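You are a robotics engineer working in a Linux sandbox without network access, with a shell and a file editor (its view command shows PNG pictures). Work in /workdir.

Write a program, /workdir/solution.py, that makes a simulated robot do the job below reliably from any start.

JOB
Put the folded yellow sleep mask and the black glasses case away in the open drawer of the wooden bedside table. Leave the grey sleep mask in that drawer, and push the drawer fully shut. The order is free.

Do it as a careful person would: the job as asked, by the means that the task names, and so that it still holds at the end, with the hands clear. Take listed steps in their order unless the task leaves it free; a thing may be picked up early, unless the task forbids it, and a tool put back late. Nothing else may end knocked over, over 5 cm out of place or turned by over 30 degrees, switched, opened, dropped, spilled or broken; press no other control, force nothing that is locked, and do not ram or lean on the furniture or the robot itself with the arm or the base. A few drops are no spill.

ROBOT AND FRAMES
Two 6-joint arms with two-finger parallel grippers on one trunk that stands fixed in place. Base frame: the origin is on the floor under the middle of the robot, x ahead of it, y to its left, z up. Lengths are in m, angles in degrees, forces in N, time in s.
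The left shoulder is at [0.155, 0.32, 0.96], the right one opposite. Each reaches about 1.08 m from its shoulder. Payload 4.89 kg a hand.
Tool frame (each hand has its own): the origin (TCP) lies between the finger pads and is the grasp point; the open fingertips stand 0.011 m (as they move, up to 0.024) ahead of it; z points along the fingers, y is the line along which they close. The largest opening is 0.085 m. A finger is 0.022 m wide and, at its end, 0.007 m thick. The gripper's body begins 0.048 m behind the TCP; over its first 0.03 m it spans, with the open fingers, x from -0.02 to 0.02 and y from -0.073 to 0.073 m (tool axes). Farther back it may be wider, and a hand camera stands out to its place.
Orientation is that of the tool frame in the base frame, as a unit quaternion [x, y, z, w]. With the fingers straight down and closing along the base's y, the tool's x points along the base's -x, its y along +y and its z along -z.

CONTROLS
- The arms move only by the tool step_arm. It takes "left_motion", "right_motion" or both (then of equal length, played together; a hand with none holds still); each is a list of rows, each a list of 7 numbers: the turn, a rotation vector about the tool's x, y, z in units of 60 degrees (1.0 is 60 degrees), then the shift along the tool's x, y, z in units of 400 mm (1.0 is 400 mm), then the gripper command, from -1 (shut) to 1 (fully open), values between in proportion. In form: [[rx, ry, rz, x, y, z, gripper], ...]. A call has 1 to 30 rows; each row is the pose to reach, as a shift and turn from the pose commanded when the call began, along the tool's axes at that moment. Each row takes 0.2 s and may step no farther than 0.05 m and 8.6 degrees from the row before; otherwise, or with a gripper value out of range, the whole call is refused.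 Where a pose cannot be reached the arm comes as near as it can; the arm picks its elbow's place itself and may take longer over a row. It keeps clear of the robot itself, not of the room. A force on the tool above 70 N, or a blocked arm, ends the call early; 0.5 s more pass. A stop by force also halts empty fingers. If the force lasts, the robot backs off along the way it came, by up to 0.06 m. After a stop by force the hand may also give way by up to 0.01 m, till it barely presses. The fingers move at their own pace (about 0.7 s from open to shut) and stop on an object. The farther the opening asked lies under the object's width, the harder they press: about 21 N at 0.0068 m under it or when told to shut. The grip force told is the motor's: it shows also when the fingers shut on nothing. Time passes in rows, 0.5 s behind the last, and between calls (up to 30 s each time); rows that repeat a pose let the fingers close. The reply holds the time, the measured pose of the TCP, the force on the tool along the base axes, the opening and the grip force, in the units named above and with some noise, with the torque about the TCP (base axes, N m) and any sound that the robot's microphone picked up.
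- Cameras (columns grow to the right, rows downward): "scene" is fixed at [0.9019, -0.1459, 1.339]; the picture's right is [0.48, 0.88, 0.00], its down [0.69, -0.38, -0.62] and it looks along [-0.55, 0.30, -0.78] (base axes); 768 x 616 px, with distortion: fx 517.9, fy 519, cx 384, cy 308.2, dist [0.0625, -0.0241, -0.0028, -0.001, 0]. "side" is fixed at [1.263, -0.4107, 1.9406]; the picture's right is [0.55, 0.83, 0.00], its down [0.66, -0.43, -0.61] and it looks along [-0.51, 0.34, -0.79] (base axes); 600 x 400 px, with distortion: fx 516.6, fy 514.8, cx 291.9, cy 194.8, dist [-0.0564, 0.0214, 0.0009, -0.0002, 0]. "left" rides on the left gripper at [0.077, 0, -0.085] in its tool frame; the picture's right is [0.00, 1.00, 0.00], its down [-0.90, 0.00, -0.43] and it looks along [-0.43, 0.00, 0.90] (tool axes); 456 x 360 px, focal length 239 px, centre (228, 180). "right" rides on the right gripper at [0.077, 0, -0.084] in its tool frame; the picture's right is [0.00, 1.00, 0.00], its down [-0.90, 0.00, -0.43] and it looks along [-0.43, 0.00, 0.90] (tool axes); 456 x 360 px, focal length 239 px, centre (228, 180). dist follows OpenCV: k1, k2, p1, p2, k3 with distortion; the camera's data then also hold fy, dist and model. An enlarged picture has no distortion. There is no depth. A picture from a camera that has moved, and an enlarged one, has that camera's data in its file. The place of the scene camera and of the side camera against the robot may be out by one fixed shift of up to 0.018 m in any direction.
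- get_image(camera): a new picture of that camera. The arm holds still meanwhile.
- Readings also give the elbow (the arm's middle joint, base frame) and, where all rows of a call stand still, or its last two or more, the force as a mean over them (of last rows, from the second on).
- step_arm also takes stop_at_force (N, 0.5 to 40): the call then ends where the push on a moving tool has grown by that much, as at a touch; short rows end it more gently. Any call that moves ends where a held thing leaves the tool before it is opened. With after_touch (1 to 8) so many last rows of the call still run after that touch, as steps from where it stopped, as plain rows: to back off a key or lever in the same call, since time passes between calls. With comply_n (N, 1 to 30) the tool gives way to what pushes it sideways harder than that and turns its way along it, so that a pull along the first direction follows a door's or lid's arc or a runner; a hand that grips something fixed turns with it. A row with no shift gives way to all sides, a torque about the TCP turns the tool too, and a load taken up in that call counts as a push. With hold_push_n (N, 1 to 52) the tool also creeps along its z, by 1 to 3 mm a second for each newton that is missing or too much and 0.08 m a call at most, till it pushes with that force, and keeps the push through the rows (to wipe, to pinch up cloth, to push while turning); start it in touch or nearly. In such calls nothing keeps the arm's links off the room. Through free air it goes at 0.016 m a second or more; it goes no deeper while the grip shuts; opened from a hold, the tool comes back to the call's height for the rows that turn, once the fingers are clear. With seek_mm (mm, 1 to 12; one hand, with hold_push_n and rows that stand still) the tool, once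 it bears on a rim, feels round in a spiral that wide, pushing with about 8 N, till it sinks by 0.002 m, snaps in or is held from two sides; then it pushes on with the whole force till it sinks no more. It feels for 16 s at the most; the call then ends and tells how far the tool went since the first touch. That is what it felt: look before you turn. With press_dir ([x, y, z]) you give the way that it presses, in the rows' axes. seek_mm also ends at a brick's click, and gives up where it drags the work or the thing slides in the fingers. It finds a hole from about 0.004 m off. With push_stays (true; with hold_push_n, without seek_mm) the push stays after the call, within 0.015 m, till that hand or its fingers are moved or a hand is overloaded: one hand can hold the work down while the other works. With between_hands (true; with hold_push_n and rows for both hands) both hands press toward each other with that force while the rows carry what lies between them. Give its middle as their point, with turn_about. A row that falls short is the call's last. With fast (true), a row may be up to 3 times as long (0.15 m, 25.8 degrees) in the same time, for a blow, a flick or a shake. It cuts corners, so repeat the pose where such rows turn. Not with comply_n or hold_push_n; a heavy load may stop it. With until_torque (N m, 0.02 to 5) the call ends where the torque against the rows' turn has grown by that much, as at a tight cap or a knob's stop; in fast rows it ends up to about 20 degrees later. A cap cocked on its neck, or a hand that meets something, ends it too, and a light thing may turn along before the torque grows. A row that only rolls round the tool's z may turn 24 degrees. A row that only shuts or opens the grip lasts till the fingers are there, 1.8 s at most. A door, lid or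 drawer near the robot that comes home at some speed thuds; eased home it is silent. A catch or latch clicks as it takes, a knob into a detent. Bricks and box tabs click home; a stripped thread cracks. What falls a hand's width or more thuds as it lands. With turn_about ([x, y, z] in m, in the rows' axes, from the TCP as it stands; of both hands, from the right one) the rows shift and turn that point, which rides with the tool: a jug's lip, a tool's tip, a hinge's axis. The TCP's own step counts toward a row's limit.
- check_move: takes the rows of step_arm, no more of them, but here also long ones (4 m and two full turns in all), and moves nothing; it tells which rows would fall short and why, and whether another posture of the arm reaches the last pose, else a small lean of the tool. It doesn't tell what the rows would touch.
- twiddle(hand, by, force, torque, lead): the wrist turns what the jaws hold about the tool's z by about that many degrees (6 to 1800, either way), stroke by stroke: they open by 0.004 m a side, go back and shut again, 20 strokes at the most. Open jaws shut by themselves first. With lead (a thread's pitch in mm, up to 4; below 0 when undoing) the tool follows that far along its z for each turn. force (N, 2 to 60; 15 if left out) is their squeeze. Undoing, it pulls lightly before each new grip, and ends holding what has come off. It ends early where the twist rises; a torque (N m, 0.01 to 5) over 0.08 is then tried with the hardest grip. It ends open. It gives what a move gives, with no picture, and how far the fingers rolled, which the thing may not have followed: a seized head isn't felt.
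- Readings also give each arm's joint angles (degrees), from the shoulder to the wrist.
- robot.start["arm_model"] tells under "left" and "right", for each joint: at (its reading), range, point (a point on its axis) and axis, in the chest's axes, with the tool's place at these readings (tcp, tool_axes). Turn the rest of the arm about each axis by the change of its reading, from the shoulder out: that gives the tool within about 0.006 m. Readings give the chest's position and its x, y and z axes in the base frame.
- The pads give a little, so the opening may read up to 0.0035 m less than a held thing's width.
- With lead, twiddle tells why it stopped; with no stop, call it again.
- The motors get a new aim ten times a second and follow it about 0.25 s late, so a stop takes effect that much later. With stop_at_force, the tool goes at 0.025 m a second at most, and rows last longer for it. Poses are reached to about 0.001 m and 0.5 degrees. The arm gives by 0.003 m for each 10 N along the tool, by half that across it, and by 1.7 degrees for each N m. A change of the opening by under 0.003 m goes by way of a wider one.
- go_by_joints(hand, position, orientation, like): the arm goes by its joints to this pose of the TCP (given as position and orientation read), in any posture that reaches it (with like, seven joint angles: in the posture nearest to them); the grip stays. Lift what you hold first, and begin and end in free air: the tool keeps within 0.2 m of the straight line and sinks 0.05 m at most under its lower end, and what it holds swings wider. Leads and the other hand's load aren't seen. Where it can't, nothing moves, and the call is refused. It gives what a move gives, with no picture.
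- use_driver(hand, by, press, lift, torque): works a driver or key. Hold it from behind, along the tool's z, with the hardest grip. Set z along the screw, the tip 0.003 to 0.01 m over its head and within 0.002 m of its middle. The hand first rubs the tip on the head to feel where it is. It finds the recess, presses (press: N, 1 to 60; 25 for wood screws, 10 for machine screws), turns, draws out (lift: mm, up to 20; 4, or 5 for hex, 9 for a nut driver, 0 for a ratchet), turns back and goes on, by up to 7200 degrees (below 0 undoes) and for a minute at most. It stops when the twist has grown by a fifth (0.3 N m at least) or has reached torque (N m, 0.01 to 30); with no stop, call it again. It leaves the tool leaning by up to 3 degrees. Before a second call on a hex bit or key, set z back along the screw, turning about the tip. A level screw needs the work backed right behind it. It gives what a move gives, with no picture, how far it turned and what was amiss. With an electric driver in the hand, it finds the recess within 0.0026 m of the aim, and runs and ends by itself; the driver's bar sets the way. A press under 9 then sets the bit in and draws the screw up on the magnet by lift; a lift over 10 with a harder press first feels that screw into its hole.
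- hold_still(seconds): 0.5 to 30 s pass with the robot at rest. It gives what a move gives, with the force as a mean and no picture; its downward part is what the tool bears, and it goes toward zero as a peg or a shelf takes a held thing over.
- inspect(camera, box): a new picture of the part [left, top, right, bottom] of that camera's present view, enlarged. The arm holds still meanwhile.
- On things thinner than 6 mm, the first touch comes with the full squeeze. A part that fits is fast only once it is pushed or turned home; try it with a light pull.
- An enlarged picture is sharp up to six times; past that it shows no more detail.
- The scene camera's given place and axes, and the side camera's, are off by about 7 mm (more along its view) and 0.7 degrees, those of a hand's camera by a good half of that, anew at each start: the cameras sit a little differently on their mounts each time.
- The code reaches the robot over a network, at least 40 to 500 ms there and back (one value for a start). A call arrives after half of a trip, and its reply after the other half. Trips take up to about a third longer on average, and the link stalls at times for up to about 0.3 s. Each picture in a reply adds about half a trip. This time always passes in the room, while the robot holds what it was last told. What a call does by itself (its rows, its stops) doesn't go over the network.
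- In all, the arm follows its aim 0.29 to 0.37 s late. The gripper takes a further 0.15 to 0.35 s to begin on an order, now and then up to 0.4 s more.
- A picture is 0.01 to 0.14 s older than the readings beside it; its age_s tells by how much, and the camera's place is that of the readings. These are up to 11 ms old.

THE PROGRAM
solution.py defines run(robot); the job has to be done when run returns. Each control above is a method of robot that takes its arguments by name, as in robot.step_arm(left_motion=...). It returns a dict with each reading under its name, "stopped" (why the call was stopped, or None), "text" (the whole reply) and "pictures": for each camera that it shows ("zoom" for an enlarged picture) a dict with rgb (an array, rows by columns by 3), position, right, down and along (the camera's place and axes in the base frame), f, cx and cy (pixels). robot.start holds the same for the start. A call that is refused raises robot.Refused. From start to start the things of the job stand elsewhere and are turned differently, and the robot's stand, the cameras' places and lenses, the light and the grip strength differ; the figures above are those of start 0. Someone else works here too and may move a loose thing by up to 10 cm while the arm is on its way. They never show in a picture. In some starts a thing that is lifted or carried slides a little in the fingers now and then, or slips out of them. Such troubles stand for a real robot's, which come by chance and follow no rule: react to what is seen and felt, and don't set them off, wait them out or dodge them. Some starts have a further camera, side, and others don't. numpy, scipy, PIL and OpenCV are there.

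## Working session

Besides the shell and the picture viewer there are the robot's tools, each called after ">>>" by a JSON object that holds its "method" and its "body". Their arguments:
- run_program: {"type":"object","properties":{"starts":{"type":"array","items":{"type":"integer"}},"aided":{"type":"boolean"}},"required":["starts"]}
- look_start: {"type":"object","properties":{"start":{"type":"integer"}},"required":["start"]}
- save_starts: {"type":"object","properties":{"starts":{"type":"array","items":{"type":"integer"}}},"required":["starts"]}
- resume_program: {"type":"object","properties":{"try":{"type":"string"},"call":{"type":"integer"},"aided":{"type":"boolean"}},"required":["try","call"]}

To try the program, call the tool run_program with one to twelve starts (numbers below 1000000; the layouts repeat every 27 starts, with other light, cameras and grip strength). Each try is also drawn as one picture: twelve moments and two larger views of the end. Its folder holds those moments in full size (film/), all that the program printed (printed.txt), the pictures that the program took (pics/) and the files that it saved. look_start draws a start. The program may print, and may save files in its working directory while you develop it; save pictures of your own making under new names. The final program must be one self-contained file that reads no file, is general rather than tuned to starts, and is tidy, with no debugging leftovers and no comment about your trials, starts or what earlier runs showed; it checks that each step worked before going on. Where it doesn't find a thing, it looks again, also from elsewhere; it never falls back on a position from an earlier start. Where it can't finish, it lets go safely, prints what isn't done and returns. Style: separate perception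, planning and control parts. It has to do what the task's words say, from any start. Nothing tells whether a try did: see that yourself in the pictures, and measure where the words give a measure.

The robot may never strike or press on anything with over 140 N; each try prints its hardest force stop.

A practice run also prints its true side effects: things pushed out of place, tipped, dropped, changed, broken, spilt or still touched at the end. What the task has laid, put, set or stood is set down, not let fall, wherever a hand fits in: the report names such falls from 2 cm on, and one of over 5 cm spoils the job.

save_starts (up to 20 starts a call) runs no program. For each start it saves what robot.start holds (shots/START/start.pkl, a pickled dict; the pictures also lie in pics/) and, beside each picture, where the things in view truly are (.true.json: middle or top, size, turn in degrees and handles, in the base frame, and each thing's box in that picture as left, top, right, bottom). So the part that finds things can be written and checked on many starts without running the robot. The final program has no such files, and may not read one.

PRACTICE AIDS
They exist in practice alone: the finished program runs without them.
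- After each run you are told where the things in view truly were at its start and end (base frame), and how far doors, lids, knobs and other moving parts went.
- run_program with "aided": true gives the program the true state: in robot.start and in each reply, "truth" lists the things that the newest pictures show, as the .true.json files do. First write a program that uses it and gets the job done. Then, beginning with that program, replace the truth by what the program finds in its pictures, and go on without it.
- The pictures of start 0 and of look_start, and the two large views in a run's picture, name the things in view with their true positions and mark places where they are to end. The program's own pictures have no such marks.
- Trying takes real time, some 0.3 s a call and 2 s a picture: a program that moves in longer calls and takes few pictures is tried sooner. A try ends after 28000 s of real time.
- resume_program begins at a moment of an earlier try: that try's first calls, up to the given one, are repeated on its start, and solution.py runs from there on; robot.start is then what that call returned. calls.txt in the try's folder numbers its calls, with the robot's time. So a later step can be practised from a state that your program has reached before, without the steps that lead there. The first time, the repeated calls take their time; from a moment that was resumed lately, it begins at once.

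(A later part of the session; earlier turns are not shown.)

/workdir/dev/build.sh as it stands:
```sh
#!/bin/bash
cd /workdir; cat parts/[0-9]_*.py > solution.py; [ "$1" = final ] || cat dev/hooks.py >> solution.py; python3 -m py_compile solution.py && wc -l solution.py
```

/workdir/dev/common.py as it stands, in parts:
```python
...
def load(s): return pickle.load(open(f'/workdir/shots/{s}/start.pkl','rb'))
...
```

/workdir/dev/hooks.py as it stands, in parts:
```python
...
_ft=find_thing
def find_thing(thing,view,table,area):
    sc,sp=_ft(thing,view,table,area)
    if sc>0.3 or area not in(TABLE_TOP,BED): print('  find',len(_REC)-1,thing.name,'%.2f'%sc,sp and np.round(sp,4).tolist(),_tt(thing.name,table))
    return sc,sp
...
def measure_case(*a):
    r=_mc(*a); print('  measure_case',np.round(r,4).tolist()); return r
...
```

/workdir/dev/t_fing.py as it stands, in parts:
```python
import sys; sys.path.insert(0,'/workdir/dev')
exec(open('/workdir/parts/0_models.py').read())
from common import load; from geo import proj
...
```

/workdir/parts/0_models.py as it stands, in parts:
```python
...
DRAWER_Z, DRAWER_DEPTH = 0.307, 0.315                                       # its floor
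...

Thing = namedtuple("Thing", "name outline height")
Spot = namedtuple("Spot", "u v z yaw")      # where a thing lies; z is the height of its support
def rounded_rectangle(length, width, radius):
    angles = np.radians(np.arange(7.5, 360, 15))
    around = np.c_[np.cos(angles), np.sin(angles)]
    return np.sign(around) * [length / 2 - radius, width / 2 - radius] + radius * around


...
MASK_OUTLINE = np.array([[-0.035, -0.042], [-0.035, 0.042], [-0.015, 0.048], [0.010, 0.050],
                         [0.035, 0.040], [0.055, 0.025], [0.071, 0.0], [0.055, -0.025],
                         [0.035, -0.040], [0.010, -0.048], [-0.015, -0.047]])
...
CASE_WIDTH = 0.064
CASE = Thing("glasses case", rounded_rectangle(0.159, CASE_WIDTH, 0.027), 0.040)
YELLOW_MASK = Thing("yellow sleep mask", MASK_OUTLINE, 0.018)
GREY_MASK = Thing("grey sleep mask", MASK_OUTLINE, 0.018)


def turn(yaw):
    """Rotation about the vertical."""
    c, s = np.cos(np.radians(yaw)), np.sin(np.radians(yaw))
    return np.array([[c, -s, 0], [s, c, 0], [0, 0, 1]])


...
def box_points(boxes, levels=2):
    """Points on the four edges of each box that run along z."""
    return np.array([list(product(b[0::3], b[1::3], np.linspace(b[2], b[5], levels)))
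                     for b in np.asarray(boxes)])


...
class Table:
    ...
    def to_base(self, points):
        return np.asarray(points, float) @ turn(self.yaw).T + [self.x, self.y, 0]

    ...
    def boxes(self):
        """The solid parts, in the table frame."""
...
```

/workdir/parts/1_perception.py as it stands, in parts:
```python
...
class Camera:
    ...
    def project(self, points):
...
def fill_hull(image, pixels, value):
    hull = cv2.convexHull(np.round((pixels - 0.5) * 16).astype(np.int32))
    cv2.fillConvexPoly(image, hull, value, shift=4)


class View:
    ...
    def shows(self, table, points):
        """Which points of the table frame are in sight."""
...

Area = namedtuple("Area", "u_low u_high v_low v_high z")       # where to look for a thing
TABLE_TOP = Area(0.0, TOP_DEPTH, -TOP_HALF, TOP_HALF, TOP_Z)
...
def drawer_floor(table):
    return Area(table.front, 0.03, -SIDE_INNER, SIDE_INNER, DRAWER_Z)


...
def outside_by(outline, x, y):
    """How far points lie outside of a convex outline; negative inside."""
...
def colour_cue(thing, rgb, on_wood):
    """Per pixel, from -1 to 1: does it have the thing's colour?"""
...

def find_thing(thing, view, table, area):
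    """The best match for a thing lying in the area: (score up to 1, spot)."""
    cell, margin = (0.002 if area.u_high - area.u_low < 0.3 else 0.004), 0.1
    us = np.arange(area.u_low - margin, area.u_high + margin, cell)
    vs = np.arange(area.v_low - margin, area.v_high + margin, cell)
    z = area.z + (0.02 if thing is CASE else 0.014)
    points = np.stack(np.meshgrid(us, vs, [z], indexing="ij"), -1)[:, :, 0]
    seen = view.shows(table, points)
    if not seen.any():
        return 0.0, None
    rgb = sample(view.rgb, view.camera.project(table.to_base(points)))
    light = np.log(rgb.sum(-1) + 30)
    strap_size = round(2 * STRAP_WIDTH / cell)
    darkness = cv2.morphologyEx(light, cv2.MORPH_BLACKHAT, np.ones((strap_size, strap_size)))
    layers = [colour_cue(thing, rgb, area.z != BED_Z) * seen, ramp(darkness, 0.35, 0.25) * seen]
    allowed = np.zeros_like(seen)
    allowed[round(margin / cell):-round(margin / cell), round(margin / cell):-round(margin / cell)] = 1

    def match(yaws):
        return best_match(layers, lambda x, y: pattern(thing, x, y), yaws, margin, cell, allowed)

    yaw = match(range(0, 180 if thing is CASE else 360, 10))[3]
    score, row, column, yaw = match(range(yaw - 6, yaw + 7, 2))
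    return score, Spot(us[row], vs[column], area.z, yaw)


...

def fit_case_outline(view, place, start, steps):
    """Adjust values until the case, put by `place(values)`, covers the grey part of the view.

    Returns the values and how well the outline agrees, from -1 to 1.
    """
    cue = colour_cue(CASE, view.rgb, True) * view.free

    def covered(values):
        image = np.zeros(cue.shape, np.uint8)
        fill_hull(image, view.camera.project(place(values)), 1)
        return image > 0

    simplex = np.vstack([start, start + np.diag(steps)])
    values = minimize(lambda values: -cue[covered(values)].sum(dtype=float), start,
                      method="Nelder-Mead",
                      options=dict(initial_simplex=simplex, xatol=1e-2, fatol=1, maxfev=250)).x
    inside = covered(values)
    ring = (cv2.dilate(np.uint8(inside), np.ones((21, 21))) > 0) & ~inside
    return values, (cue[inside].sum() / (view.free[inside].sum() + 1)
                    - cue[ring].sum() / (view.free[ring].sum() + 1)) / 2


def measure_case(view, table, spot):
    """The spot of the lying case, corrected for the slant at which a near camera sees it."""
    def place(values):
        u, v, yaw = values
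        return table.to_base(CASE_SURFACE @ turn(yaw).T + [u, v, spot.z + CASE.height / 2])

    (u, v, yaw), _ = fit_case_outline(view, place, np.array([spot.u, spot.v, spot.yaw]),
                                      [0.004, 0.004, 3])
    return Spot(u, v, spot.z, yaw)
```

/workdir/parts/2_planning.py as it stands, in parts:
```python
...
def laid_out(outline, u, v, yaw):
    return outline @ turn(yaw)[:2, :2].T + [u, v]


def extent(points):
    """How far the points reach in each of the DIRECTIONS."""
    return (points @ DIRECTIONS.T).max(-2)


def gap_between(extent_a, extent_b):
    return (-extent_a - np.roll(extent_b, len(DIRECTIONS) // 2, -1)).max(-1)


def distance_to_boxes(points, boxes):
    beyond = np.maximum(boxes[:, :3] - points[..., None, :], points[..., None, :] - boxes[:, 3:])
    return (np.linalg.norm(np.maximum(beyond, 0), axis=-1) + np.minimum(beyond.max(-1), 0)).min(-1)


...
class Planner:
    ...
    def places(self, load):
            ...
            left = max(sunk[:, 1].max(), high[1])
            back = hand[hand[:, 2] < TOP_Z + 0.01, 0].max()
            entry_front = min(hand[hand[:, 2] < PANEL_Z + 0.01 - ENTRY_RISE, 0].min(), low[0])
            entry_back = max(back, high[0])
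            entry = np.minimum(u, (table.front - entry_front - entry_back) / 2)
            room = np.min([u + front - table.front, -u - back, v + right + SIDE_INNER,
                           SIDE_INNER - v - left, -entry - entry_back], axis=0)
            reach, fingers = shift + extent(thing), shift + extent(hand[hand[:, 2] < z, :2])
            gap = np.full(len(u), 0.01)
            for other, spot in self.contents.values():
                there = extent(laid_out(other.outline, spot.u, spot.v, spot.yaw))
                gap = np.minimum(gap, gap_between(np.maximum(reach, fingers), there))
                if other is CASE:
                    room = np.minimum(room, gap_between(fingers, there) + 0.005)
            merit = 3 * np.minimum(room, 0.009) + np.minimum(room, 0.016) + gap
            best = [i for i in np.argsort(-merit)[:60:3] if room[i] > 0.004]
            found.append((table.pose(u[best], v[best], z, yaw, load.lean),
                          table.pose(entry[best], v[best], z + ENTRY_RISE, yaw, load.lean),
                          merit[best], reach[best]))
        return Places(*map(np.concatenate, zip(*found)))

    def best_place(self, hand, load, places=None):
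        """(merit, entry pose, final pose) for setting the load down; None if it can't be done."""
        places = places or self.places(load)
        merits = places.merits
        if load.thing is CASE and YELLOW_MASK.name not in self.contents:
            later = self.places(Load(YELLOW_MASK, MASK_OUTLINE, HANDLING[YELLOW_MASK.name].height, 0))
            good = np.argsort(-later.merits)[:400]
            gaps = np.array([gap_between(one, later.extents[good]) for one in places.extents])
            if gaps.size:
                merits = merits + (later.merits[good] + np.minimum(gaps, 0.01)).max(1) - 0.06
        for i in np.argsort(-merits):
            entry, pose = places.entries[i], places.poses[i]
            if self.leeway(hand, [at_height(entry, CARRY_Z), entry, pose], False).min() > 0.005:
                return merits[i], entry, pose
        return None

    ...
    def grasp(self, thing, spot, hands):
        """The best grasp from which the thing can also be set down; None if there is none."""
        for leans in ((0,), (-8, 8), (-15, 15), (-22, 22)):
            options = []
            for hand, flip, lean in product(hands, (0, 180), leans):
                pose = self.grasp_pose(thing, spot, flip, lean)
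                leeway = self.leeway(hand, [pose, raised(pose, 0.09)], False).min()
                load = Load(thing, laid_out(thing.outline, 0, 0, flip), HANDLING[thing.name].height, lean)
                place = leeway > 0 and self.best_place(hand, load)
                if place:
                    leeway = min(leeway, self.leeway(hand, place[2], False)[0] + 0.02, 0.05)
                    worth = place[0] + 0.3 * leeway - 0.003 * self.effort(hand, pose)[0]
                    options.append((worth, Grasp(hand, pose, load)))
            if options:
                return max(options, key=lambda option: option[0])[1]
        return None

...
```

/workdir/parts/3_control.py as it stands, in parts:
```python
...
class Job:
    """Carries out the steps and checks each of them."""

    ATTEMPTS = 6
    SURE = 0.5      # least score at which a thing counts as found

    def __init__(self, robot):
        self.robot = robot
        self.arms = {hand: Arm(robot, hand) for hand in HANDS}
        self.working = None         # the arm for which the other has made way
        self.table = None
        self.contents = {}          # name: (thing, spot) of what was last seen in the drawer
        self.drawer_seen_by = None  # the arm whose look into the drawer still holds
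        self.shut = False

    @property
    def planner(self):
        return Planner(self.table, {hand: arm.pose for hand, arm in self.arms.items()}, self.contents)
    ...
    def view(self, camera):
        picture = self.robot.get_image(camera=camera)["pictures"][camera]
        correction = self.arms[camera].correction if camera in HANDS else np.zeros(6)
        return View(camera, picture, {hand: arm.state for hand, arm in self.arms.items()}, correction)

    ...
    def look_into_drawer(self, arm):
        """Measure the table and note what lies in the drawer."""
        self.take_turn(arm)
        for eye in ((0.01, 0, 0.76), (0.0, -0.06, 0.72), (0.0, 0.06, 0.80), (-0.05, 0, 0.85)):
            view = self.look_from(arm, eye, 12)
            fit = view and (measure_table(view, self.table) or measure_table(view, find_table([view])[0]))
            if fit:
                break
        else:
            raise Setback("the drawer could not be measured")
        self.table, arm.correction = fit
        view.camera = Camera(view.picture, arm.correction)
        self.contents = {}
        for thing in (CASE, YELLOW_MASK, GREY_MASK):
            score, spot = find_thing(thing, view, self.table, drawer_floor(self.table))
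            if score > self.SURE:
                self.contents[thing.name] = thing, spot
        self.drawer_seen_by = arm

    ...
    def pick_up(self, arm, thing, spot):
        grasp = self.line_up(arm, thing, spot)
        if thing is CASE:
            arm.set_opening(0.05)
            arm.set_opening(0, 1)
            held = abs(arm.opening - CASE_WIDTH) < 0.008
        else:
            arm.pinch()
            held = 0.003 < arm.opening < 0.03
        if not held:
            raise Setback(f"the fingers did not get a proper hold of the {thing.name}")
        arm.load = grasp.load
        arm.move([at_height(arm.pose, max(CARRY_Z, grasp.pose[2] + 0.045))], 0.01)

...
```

View /workdir/dev/m1.png

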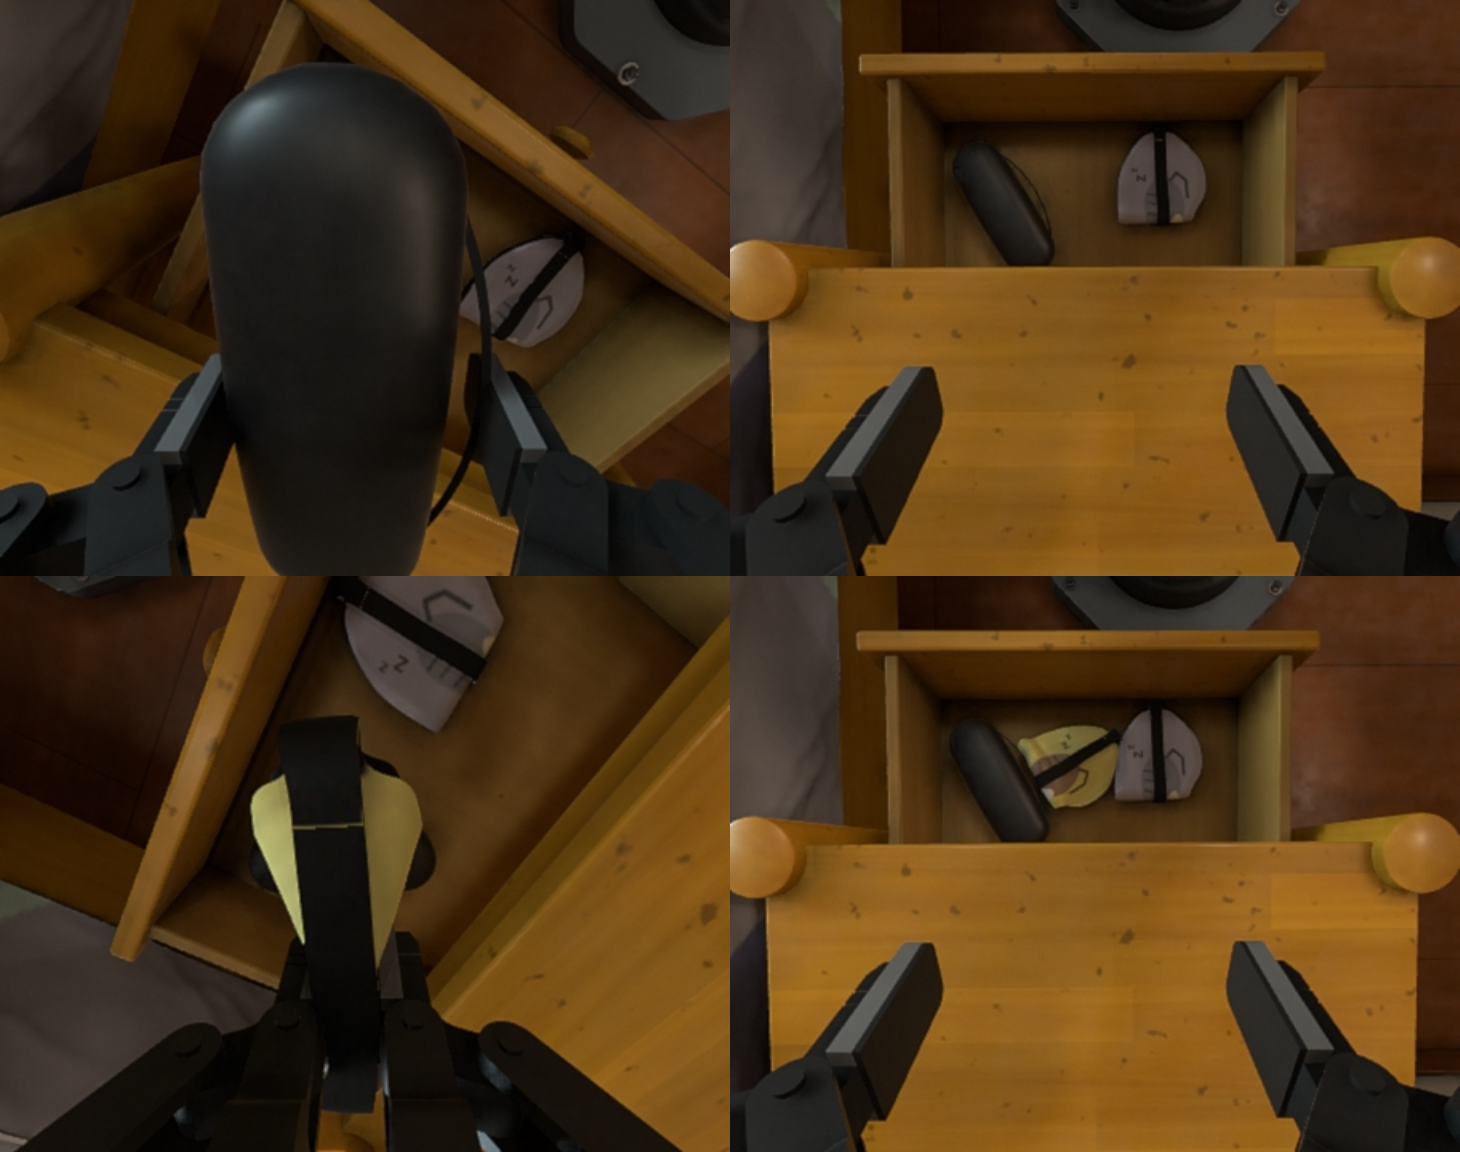

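```bash
cd /workdir && cp -r parts parts_v1 && python3 - <<'E'
import re
def sub(f,a,b,n=1):
    s=open(f).read(); assert s.count(a)>=1,(f,a); open(f,'w').write(s.replace(a,b) if n==0 else s.replace(a,b,n))
M,P,L,C=['parts/'+x for x in('0_models.py','1_perception.py','2_planning.py','3_control.py')]
sub(M,'Thing = namedtuple("Thing", "name outline height")','Thing = namedtuple("Thing", "name outline footprint height")')
sub(M,'''CASE = Thing("glasses case", rounded_rectangle(0.159, CASE_WIDTH, 0.027), 0.040)
YELLOW_MASK = Thing("yellow sleep mask", MASK_OUTLINE, 0.018)
GREY_MASK = Thing("grey sleep mask", MASK_OUTLINE, 0.018)
''','''CASE_OUTLINE = rounded_rectangle(0.159, CASE_WIDTH, 0.027)
# The case's footprint includes its stiff wrist loop, which may be on either side.
CASE_FOOTPRINT = np.vstack([CASE_OUTLINE, list(product((-0.03, 0.03), (-0.043, 0.043)))])
CASE = Thing("glasses case", CASE_OUTLINE, CASE_FOOTPRINT, 0.040)
YELLOW_MASK = Thing("yellow sleep mask", MASK_OUTLINE, MASK_OUTLINE, 0.018)
GREY_MASK = Thing("grey sleep mask", MASK_OUTLINE, MASK_OUTLINE, 0.018)
''')
sub(P,'''def find_thing(thing, view, table, area):
    """The best match for a thing lying in the area: (score up to 1, spot)."""''','''def find_thing(thing, view, table, area, known=()):
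    """The best match for a thing lying in the area: (score up to 1, spot).

    The places of the `known` (thing, spot) pairs are left out.
    """''')
sub(P,'''    seen = view.shows(table, points)
    if not seen.any():''','''    seen = view.shows(table, points)
    for other, spot in known:
        local = (points - [spot.u, spot.v, 0]) @ turn(spot.yaw)
        seen &= outside_by(other.outline, local[..., 0], local[..., 1]) > 0
    if not seen.any():''')
sub(P,'''def fit_case_outline(view, place, start, steps):''','''def fit_case_outline(view, place, start, steps, screens=()):''')
sub(P,'''    Returns the values and how well the outline agrees, from -1 to 1.
    """
    cue = colour_cue(CASE, view.rgb, True) * view.free
''','''    `screens` are the corners of solids that may hide a part of it.  Returns the values and how
    well the outline agrees, from -1 to 1.
    """
    free = view.free.copy()
    for corners in screens:
        fill_hull(free, view.camera.project(corners), 0)
    cue = colour_cue(CASE, view.rgb, True) * free
''')
sub(P,'''    return values, (cue[inside].sum() / (view.free[inside].sum() + 1)
                    - cue[ring].sum() / (view.free[ring].sum() + 1)) / 2''','''    return values, (cue[inside].sum() / (free[inside].sum() + 1)
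                    - cue[ring].sum() / (free[ring].sum() + 1)) / 2''')
sub(P,'''    (u, v, yaw), _ = fit_case_outline(view, place, np.array([spot.u, spot.v, spot.yaw]),
                                      [0.004, 0.004, 3])
    return Spot(u, v, spot.z, yaw)
''','''    screens = table.to_base(box_points(table.boxes()[:3])) if spot.z == DRAWER_Z else ()
    (u, v, yaw), _ = fit_case_outline(view, place, np.array([spot.u, spot.v, spot.yaw]),
                                      [0.004, 0.004, 3], screens)
    return Spot(u, v, spot.z, yaw)


def drawer_contents(view, table):
    """What lies in the drawer, as {name: (thing, spot)}.

    The case and the grey mask are alike in colour, so the clearest match is taken out first.
    """
    contents, sought = {}, [CASE, YELLOW_MASK, GREY_MASK]
    while sought:
        matches = [find_thing(thing, view, table, drawer_floor(table), contents.values())
                   for thing in sought]
        best = np.argmax([score for score, _ in matches])
        thing, (score, spot) = sought.pop(best), matches[best]
        if score < SURE:
            break
        contents[thing.name] = thing, measure_case(view, table, spot) if thing is CASE else spot
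    return contents
''')
sub(P,'''Area = namedtuple(''','''SURE = 0.5      # least score at which a thing counts as found
Area = namedtuple(''')
sub(C,'''    SURE = 0.5      # least score at which a thing counts as found
''','')
sub(C,'self.SURE','SURE',0)
sub(C,'''        self.contents = {}
        for thing in (CASE, YELLOW_MASK, GREY_MASK):
            score, spot = find_thing(thing, view, self.table, drawer_floor(self.table))
            if score > SURE:
                self.contents[thing.name] = thing, spot
''','''        self.contents = drawer_contents(view, self.table)
''')
sub(C,'held = abs(arm.opening - CASE_WIDTH) < 0.008','held = -0.008 < arm.opening - CASE_WIDTH < 0.012')
sub(L,'''            gap = np.full(len(u), 0.01)
            for other, spot in self.contents.values():
                there = extent(laid_out(other.outline, spot.u, spot.v, spot.yaw))
                gap = np.minimum(gap, gap_between(np.maximum(reach, fingers), there))
                if other is CASE:
                    room = np.minimum(room, gap_between(fingers, there) + 0.005)
            merit = 3 * np.minimum(room, 0.009) + np.minimum(room, 0.016) + gap
''','''            reach, merit = np.maximum(reach, fingers), 0
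            for other, spot in self.contents.values():
                there = extent(laid_out(other.footprint, spot.u, spot.v, spot.yaw))
                merit = merit + spacing_merit(gap_between(reach, there), CASE in (other, load.thing))
                if other is CASE:
                    room = np.minimum(room, gap_between(fingers, there) + 0.005)
            merit = merit + 3 * np.minimum(room, 0.009) + np.minimum(room, 0.016)
'''.replace('CASE in (other, load.thing)','other is CASE or load.thing is CASE'))
sub(L,'''def distance_to_boxes(''','''def spacing_merit(gap, with_case):
    """Masks may overlap a little, but the hard case must not prop up or pin down a mask."""
    return (3.0 if with_case else 0.5) * np.minimum(gap - 0.01, 0)


def distance_to_boxes(''')
sub(L,"(later.merits[good] + np.minimum(gaps, 0.01)).max(1) - 0.06","(later.merits[good] + spacing_merit(gaps, True)).max(1)")
sub(L,"good = np.argsort(-later.merits)[:400]","good = np.argsort(-later.merits)[:1500]")
sub(L,"laid_out(thing.outline, 0, 0, flip)","laid_out(thing.footprint, 0, 0, flip)")
sub('dev/hooks.py','''def find_thing(thing,view,table,area):
    sc,sp=_ft(thing,view,table,area)''','''def find_thing(thing,view,table,area,known=()):
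    sc,sp=_ft(thing,view,table,area,known)''')
E
python3 dev/t_plan.py "[2,4,6]"
```

```text
--- 2 table 0.519 0.302 45 case [0.19  0.051] -182.0
left rest [  0.533  -0.503   0.88  170.      0.   ] look [-180.  -24.] grasp [178.   0.] [0.07] routes 3 3 place -0.0078 [  -0.065   -0.095    0.334 -144.       0.   ] entry -0.085 [0.034]
left rest [  0.533  -0.503   0.88  170.      0.   ] look [-180.  -24.] grasp [158.   0.] [0.054] routes 3 3 place 0.0195 [ -0.089   0.      0.339 124.      0.   ] entry -0.089 [0.031]
('left', -0.06) 4.8s
--- 4 table 0.555 0.196 45 case [ 0.075 -0.074] -112.0
left rest [  0.511  -0.584   0.88  160.      0.   ] look [-180.  -24.] grasp [68.  0.] [0.07] routes 3 3 place -0.0078 [  -0.065   -0.095    0.334 -144.       0.   ] entry -0.085 [0.032]
right rest [  0.19    0.777   0.88  250.      0.   ] look [30.    -1.608] grasp [158.   0.] [0.07] routes 3 3 place 0.0195 [ -0.089   0.      0.339 124.      0.   ] entry -0.089 [0.026]
('right', -0.06) 6.9s
--- 6 table 0.682 0.096 0 case [ 0.2   -0.106] -123.0
right rest [  0.511   0.584   0.88  200.      0.   ] look [150.    -22.392] grasp [ 57. -15.] [0.017] routes 3 3 place -0.0092 [ -0.086  -0.1     0.334 -40.    -15.   ] entry -0.086 [0.023]
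right rest [  0.511   0.584   0.88  200.      0.   ] look [0. 0.] grasp [-22.   0.] [0.015] routes 3 3 place 0.0175 [  -0.078    0.01     0.339 -132.       0.   ] entry -0.085 [0.017]
('right', -0.06) 5.1s
```

```bash
cd /workdir && dev/build.sh
```

```text
1259 solution.py
```

>>> {"method": "run_program", "body": {"starts": [2,4,5,6], "aided": true}}

```text
start 2: the program ran to its end; ended at 323 s after 117 calls; force stops 0; side effects: none; picture: runs/019_start2/film.png
truly, at the start (base frame, m): yellow sleep mask middle [0.541, -0.205, 0.498]; bedside drawer top [0.511, 0.294, 0.307], turned -45.0 degrees; glasses case middle [0.618, 0.473, 0.493], turned -137.0 degrees; bedside drawer middle [0.493, 0.276, 0.338], slid to 0.198 (shut 0.0, open 0.27)
truly, at the end (base frame, m): yellow sleep mask middle [0.601, 0.361, 0.315]; glasses case middle [0.688, 0.328, 0.327], turned -104.0 degrees; bedside drawer middle [0.633, 0.416, 0.338], slid to 0.0 (shut 0.0, open 0.27); grey sleep mask middle [0.533, 0.424, 0.315]
truly, parts that move: bedside drawer slides from 0 (shut) to 270 (open) mm: 198 at the start, -0 to 198 on the way, 0 at the end
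=[-0.2, 0.2, 0.1]  
   [100] 266.6 l n=13 {'stop': 3} T=[-0.0891, -0.0098, 0.3393] w=0.0099 F=[-0.5, 0.1, 0.7] stopped in row 11 (left hand): the force on the tool changed by as muc 
  in hand 44 TRUE [-0.0951, -0.0009, 0.328] yaw False tilt None z 0.358
   [102] 270.7 l n=9  T=[-0.0889, -0.0106, 0.3386] w=0.0700 F=[-0.4, 0.0, -0.9]  
   [103] 274.9 l n=17 {'stop': 12} T=[-0.0911, -0.0089, 0.4234] w=0.0700 F=[-0.1, 0.2, -0.3]  
   [104] 278.8 l n=16 {'stop': 12} T=[-0.0894, -0.0094, 0.4919] w=0.0700 F=[0.6, 0.7, 0.4]  
   [105] 280.6 l n=5  T=[-0.0891, -0.0089, 0.5802] w=0.0700 F=[0.2, -0.5, 0.3]  
   [106] 284.0 l n=13  T=[0.0467, -0.0012, 0.65] w=0.0700 F=[-0.7, 0.3, 0.2]  
   [107] 286.5 l n=6  T=[0.0467, -0.0012, 0.65] w=0.0850 F=[-1.1, 0.2, -0.2]  
  measure_table 45 ([0.5216, 0.302, 45.0814, 0.1994], [2.9, -1.2, 6.4, -0.7, 2.5, 2.5], ('err', [-1.1, 1.9]))
  find 45 glasses case 0.64 [-0.0679, -0.102, 0.307, 28.0] TRUE [-0.0627, -0.0999, 0.327] yaw -149.1 tilt 1 z [0.306, 0.348]
  find 45 yellow sleep mask 0.79 [-0.0899, -0.026, 0.307, 132.0] TRUE [-0.0994, -0.015, 0.315] yaw False tilt None z 0.328
  find 45 grey sleep mask 0.91 [-0.0899, 0.08, 0.307, 186.0] TRUE [-0.1035, 0.0783, 0.315] yaw False tilt None z 0.327
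  find 45 glasses case 0.64 [-0.0679, -0.102, 0.307, 28.0] TRUE [-0.0627, -0.0999, 0.327] yaw -149.1 tilt 1 z [0.306, 0.348]
  find 45 yellow sleep mask 0.75 [-0.0899, -0.028, 0.307, 132.0] TRUE [-0.0994, -0.015, 0.315] yaw False tilt None z 0.328
  find 45 glasses case 0.68 [-0.0719, -0.102, 0.307, 30.0] TRUE [-0.0627, -0.0999, 0.327] yaw -149.1 tilt 1 z [0.306, 0.348]
  measure_case [-0.0638, -0.0963, 0.307, 29.8698]
   [109] 296.6 l n=6  T=[0.046, -0.003, 0.65] w=0.0002 F=[0.8, -0.9, 1.0]  
   [110] 300.2 l n=14  T=[-0.226, -0.0599, 0.4802] w=0.0002 F=[0.1, -0.2, -0.8]  
   [111] 304.3 l n=17 {'stop': 5} T=[-0.2236, -0.0606, 0.4103] w=0.0002 F=[0.1, -1.0, -0.5]  
   [112] 309.3 l n=21 {'stop': 20} T=[-0.1225, -0.0601, 0.4093] w=0.0002 F=[-3.3, -1.4, -0.3]  
   [113] 314.2 l n=21 {'stop': 20} T=[-0.029, -0.0597, 0.41] w=0.0002 F=[-2.9, -1.8, 1.2]  
   [114] 317.4 l n=12 {'stop': 10} T=[-0.0127, -0.0593, 0.4112] w=0.0002 F=[-1.5, -4.0, 1.4]  
   [115] 318.9 l n=11 {'stop': 10} T=[-0.0116, -0.0595, 0.4108] w=0.0002 F=[-2.2, -0.8, -0.2] stopped in row 5 (left hand): the force on the tool changed by as much 
blocked True short by 0.001422685174409093
   [116] 323.3 l n=18  T=[-0.065, -0.0583, 0.6588] w=0.0002 F=[-0.4, 0.6, -0.3]  
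cpu 116 s

start 4: the program ran to its end; ended at 267 s after 80 calls; force stops 0; side effects: mask grey was pushed out of place; picture: runs/019_start4/film.png
truly, at the start (base frame, m): yellow sleep mask middle [0.576, -0.311, 0.498]; bedside drawer top [0.547, 0.188, 0.307], turned -45.0 degrees; glasses case middle [0.661, 0.197, 0.493], turned -67.0 degrees; bedside drawer middle [0.529, 0.17, 0.338], slid to 0.198 (shut 0.0, open 0.27)
truly, at the end (base frame, m): yellow sleep mask middle [0.623, 0.268, 0.318]; glasses case middle [0.712, 0.222, 0.327], turned -100.0 degrees; bedside drawer middle [0.669, 0.31, 0.338], slid to -0.0 (shut 0.0, open 0.27); grey sleep mask middle [0.568, 0.321, 0.314]
truly, parts that move: bedside drawer slides from 0 (shut) to 270 (open) mm: 198 at the start, -0 to 198 on the way, -0 at the end
.82 [-0.0902, 0.084, 0.307, 194.0] TRUE [-0.1016, 0.0797, 0.314] yaw False tilt None z 0.327
  find 25 glasses case 0.73 [-0.0742, -0.096, 0.307, 34.0] TRUE [-0.0695, -0.0921, 0.327] yaw -144.9 tilt 15 z [0.3, 0.354]
  find 25 grey sleep mask 0.81 [-0.0902, 0.084, 0.307, 194.0] TRUE [-0.1016, 0.0797, 0.314] yaw False tilt None z 0.327
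  find 25 glasses case 0.73 [-0.0742, -0.096, 0.307, 34.0] TRUE [-0.0695, -0.0921, 0.327] yaw -144.9 tilt 15 z [0.3, 0.354]
  measure_case [-0.0738, -0.0942, 0.307, 33.84]
   [68] 222.7 r n=12  T=[-0.3882, -0.2634, 0.7947] w=0.0853 F=[0.2, -0.4, 0.2]  
   [69] 225.6 r n=11  T=[-0.6271, -0.4295, 0.8747] w=0.0853 F=[-0.4, 0.7, 0.1]  
   [70] 230.8 l n=22  T=[0.0451, -0.0009, 0.6508] w=0.0849 F=[0.2, -0.6, 0.2]  
  measure_table 26 ([0.556, 0.1974, 45.6523, 0.1982], [-1.0, 2.6, -4.7, -1.6, 0.3, 1.8], ('err', [-1.0, -0.1]))
  find 26 glasses case 0.69 [-0.0767, -0.096, 0.307, 34.0] TRUE [-0.0714, -0.0921, 0.327] yaw -145.7 tilt 15 z [0.3, 0.354]
  find 26 yellow sleep mask 0.83 [-0.0907, -0.008, 0.307, 128.0] TRUE [-0.1007, 0.0037, 0.318] yaw False tilt None z 0.334
  find 26 grey sleep mask 0.85 [-0.0867, 0.084, 0.307, 194.0] TRUE [-0.1012, 0.0801, 0.314] yaw False tilt None z 0.327
  find 26 glasses case 0.69 [-0.0767, -0.096, 0.307, 34.0] TRUE [-0.0714, -0.0921, 0.327] yaw -145.7 tilt 15 z [0.3, 0.354]
  find 26 yellow sleep mask 0.72 [-0.0907, -0.01, 0.307, 128.0] TRUE [-0.1007, 0.0037, 0.318] yaw False tilt None z 0.334
  find 26 glasses case 0.71 [-0.0787, -0.096, 0.307, 36.0] TRUE [-0.0714, -0.0921, 0.327] yaw -145.7 tilt 15 z [0.3, 0.354]
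  measure_case [-0.0686, -0.0893, 0.307, 32.6623]
   [72] 240.8 l n=6  T=[0.0446, -0.0024, 0.6508] w=0.0001 F=[-0.2, -0.2, 0.8]  
   [73] 244.3 l n=14  T=[-0.2226, -0.0608, 0.4809] w=0.0001 F=[-0.3, 0.6, -0.4]  
   [74] 248.5 l n=17 {'stop': 5} T=[-0.2235, -0.0604, 0.4099] w=0.0001 F=[-0.2, 0.3, 0.0]  
   [75] 253.6 l n=22 {'stop': 20} T=[-0.1225, -0.059, 0.4094] w=0.0001 F=[-2.7, -4.0, -0.3]  
   [76] 258.5 l n=21 {'stop': 20} T=[-0.031, -0.0581, 0.4087] w=0.0001 F=[-2.9, -2.6, -2.0]  
   [77] 261.6 l n=12 {'stop': 10} T=[-0.0122, -0.0582, 0.4095] w=0.0001 F=[-5.3, -1.9, -0.2]  ['heard: thud']
   [78] 263.0 l n=12 {'stop': 10} T=[-0.0123, -0.0581, 0.4095] w=0.0001 F=[-2.8, -0.9, -0.5] stopped in row 4 (left hand): the force on the tool changed by as much 
blocked True short by 0.0021322093538011164
   [79] 267.3 l n=18  T=[-0.0655, -0.0615, 0.6599] w=0.0001 F=[0.1, 0.7, 0.0]  
cpu 89 s

start 5: the program ran to its end; ended at 236 s after 71 calls; force stops 0; side effects: none; picture: runs/019_start5/film.png
truly, at the start (base frame, m): yellow sleep mask middle [0.506, -0.169, 0.498]; bedside drawer top [0.476, 0.329, 0.307], turned -45.0 degrees; glasses case middle [0.614, 0.41, 0.493], turned -123.0 degrees; bedside drawer middle [0.458, 0.311, 0.338], slid to 0.198 (shut 0.0, open 0.27)
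truly, at the end (base frame, m): yellow sleep mask middle [0.563, 0.399, 0.316]; glasses case middle [0.649, 0.362, 0.327], turned -101.0 degrees; bedside drawer middle [0.598, 0.451, 0.338], slid to 0.0 (shut 0.0, open 0.27); grey sleep mask middle [0.498, 0.46, 0.315]
truly, parts that move: bedside drawer slides from 0 (shut) to 270 (open) mm: 198 at the start, -0 to 198 on the way, 0 at the end
14] w=0.0090 F=[0.6, 0.6, -0.6]  
   [54] 176.2 l n=13 {'stop': 3} T=[-0.0865, -0.0051, 0.3382] w=0.0090 F=[-0.3, 0.3, 1.2] stopped in row 12 (left hand): the force on the tool changed by as muc 
  in hand 23 TRUE [-0.0943, 0.004, 0.328] yaw False tilt None z 0.358
   [56] 181.0 l n=9  T=[-0.0865, -0.0054, 0.3375] w=0.0704 F=[-0.4, 0.2, -0.3]  
   [57] 185.3 l n=17 {'stop': 12} T=[-0.0868, -0.0051, 0.4234] w=0.0704 F=[-0.1, -0.2, 0.5]  
   [58] 189.4 l n=16 {'stop': 12} T=[-0.0871, -0.0049, 0.4929] w=0.0704 F=[-0.7, 0.2, -0.5]  
   [59] 191.4 l n=5  T=[-0.087, -0.0049, 0.5802] w=0.0704 F=[-0.2, 0.4, 0.6]  
   [60] 194.9 l n=13  T=[0.0467, 0.0003, 0.6513] w=0.0704 F=[0.1, -0.2, 0.6]  
   [61] 197.8 l n=6  T=[0.0467, 0.0003, 0.6513] w=0.0848 F=[0.6, 0.2, -0.1]  
  measure_table 24 ([0.4864, 0.3393, 45.009, 0.1972], [-0.4, 3.3, 0.6, -0.3, -0.4, -0.4], ('err', [-2.7, 0.1]))
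  find 24 glasses case 0.65 [-0.0697, -0.102, 0.307, 30.0] TRUE [-0.0677, -0.0996, 0.327] yaw -146.0 tilt 1 z [0.306, 0.348]
  find 24 yellow sleep mask 0.81 [-0.0877, -0.024, 0.307, 134.0] TRUE [-0.1016, -0.0119, 0.316] yaw False tilt None z 0.327
  find 24 grey sleep mask 0.85 [-0.0877, 0.08, 0.307, 186.0] TRUE [-0.1045, 0.0772, 0.315] yaw False tilt None z 0.327
  find 24 glasses case 0.65 [-0.0697, -0.102, 0.307, 30.0] TRUE [-0.0677, -0.0996, 0.327] yaw -146.0 tilt 1 z [0.306, 0.348]
  find 24 yellow sleep mask 0.76 [-0.0877, -0.024, 0.307, 134.0] TRUE [-0.1016, -0.0119, 0.316] yaw False tilt None z 0.327
  find 24 glasses case 0.69 [-0.0697, -0.1, 0.307, 32.0] TRUE [-0.0677, -0.0996, 0.327] yaw -146.0 tilt 1 z [0.306, 0.348]
  measure_case [-0.0643, -0.0981, 0.307, 30.3398]
   [63] 208.1 l n=6  T=[0.0464, -0.0, 0.6513] w=0.0000 F=[0.4, -0.1, -0.1]  
   [64] 211.8 l n=14  T=[-0.2222, -0.1217, 0.4791] w=0.0000 F=[0.2, -0.1, -0.1]  
   [65] 215.9 l n=16 {'stop': 5} T=[-0.2217, -0.1192, 0.411] w=0.0000 F=[0.0, 0.4, 0.1]  
   [66] 221.1 l n=21 {'stop': 20} T=[-0.1212, -0.1187, 0.4087] w=0.0000 F=[-1.4, -2.6, 0.5]  
   [67] 226.2 l n=21 {'stop': 20} T=[-0.0294, -0.1194, 0.4091] w=0.0000 F=[-2.5, -2.9, 0.5]  
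   [68] 229.5 l n=12 {'stop': 10} T=[-0.013, -0.1187, 0.4097] w=0.0000 F=[-3.2, -3.0, 0.9]  
   [69] 231.1 l n=11 {'stop': 10} T=[-0.0132, -0.1186, 0.4096] w=0.0000 F=[-0.9, -1.9, 0.5] stopped in row 4 (left hand): the force on the tool changed by as much 
blocked True short by 0.0030616614520545347
   [70] 235.6 l n=18  T=[-0.0649, -0.1197, 0.6604] w=0.0000 F=[0.9, 0.1, 0.1]  
cpu 69 s

start 6: the program ran to its end; ended at 259 s after 83 calls; force stops 0; side effects: none; picture: runs/019_start6/film.png
truly, at the start (base frame, m): yellow sleep mask middle [0.338, -0.277, 0.498]; bedside drawer top [0.67, 0.096, 0.307], turned -90.0 degrees; glasses case middle [0.882, -0.01, 0.493], turned -123.0 degrees; bedside drawer middle [0.644, 0.096, 0.338], slid to 0.198 (shut 0.0, open 0.27)
truly, at the end (base frame, m): yellow sleep mask middle [0.812, 0.099, 0.319]; glasses case middle [0.795, -0.011, 0.327], turned 142.0 degrees; bedside drawer middle [0.842, 0.096, 0.338], slid to 0.0 (shut 0.0, open 0.27); grey sleep mask middle [0.776, 0.171, 0.314]
truly, parts that move: bedside drawer slides from 0 (shut) to 270 (open) mm: 198 at the start, -0 to 198 on the way, 0 at the end
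75, 0.314] yaw False tilt None z 0.326
  find 26 glasses case 0.74 [-0.0884, -0.106, 0.307, 144.0] TRUE [-0.0853, -0.107, 0.327] yaw 142.0 tilt 0 z [0.307, 0.347]
  find 26 yellow sleep mask 0.63 [-0.0784, -0.01, 0.307, 56.0] TRUE [-0.0683, 0.003, 0.319] yaw False tilt None z 0.334
  measure_case [-0.0977, -0.1048, 0.307, 147.044]
  find 26 yellow sleep mask 0.63 [-0.0784, -0.01, 0.307, 56.0] TRUE [-0.0683, 0.003, 0.319] yaw False tilt None z 0.334
   [70] 210.2 r n=14  T=[-0.108, -0.2781, 0.786] w=0.0854 F=[0.7, -0.8, 0.3]  
   [71] 213.7 r n=14  T=[-0.1417, -0.5149, 0.8805] w=0.0854 F=[-0.3, -0.8, -0.1]  
   [72] 218.1 l n=14  T=[-0.1855, 0.2968, 0.7504] w=0.0852 F=[-0.8, 1.0, 0.6]  
   [73] 222.2 l n=13  T=[0.0471, -0.0001, 0.6506] w=0.0852 F=[-0.2, -0.2, -0.2]  
  measure_table 27 ([0.6826, 0.0948, 0.0819, 0.1982], [0.5, -2.4, -7.0, -0.5, 1.2, 1.8], ('err', [-0.6, 1.3]))
  find 27 glasses case 0.80 [-0.0887, -0.106, 0.307, 142.0] TRUE [-0.0857, -0.1056, 0.327] yaw 141.9 tilt 0 z [0.307, 0.347]
  find 27 yellow sleep mask 0.88 [-0.0767, -0.008, 0.307, 56.0] TRUE [-0.0686, 0.0043, 0.319] yaw False tilt None z 0.334
  find 27 grey sleep mask 0.82 [-0.0887, 0.076, 0.307, 182.0] TRUE [-0.1045, 0.0764, 0.314] yaw False tilt None z 0.326
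  find 27 glasses case 0.80 [-0.0887, -0.106, 0.307, 142.0] TRUE [-0.0857, -0.1056, 0.327] yaw 141.9 tilt 0 z [0.307, 0.347]
  find 27 grey sleep mask 0.83 [-0.0887, 0.076, 0.307, 182.0] TRUE [-0.1045, 0.0764, 0.314] yaw False tilt None z 0.326
  find 27 glasses case 0.80 [-0.0887, -0.106, 0.307, 142.0] TRUE [-0.0857, -0.1056, 0.327] yaw 141.9 tilt 0 z [0.307, 0.347]
  measure_case [-0.0911, -0.1026, 0.307, 143.9438]
   [75] 231.7 l n=6  T=[0.0468, 0.0011, 0.6505] w=0.0000 F=[-0.5, -0.3, 0.9]  
   [76] 235.2 l n=14  T=[-0.2224, 0.0613, 0.4822] w=0.0000 F=[0.5, 0.2, 0.1]  
   [77] 239.3 l n=17 {'stop': 5} T=[-0.2239, 0.0578, 0.4088] w=0.0000 F=[0.3, -0.3, -0.4]  
   [78] 244.4 l n=22 {'stop': 20} T=[-0.1227, 0.0604, 0.4092] w=0.0000 F=[-3.2, -0.3, 0.4]  
   [79] 249.3 l n=21 {'stop': 20} T=[-0.0315, 0.0606, 0.4089] w=0.0000 F=[-3.6, 0.4, 0.0]  
   [80] 252.7 l n=13 {'stop': 10} T=[-0.012, 0.0602, 0.4099] w=0.0000 F=[-3.9, -1.1, 0.0]  
   [81] 254.2 l n=12 {'stop': 10} T=[-0.0115, 0.0602, 0.4106] w=0.0000 F=[-1.4, 0.3, -0.3] stopped in row 5 (left hand): the force on the tool changed by as much 
blocked True short by 0.001367111546778682
   [82] 258.5 l n=18  T=[-0.0653, 0.0597, 0.6603] w=0.0000 F=[-0.1, -0.6, -0.8]  
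cpu 77 s
```

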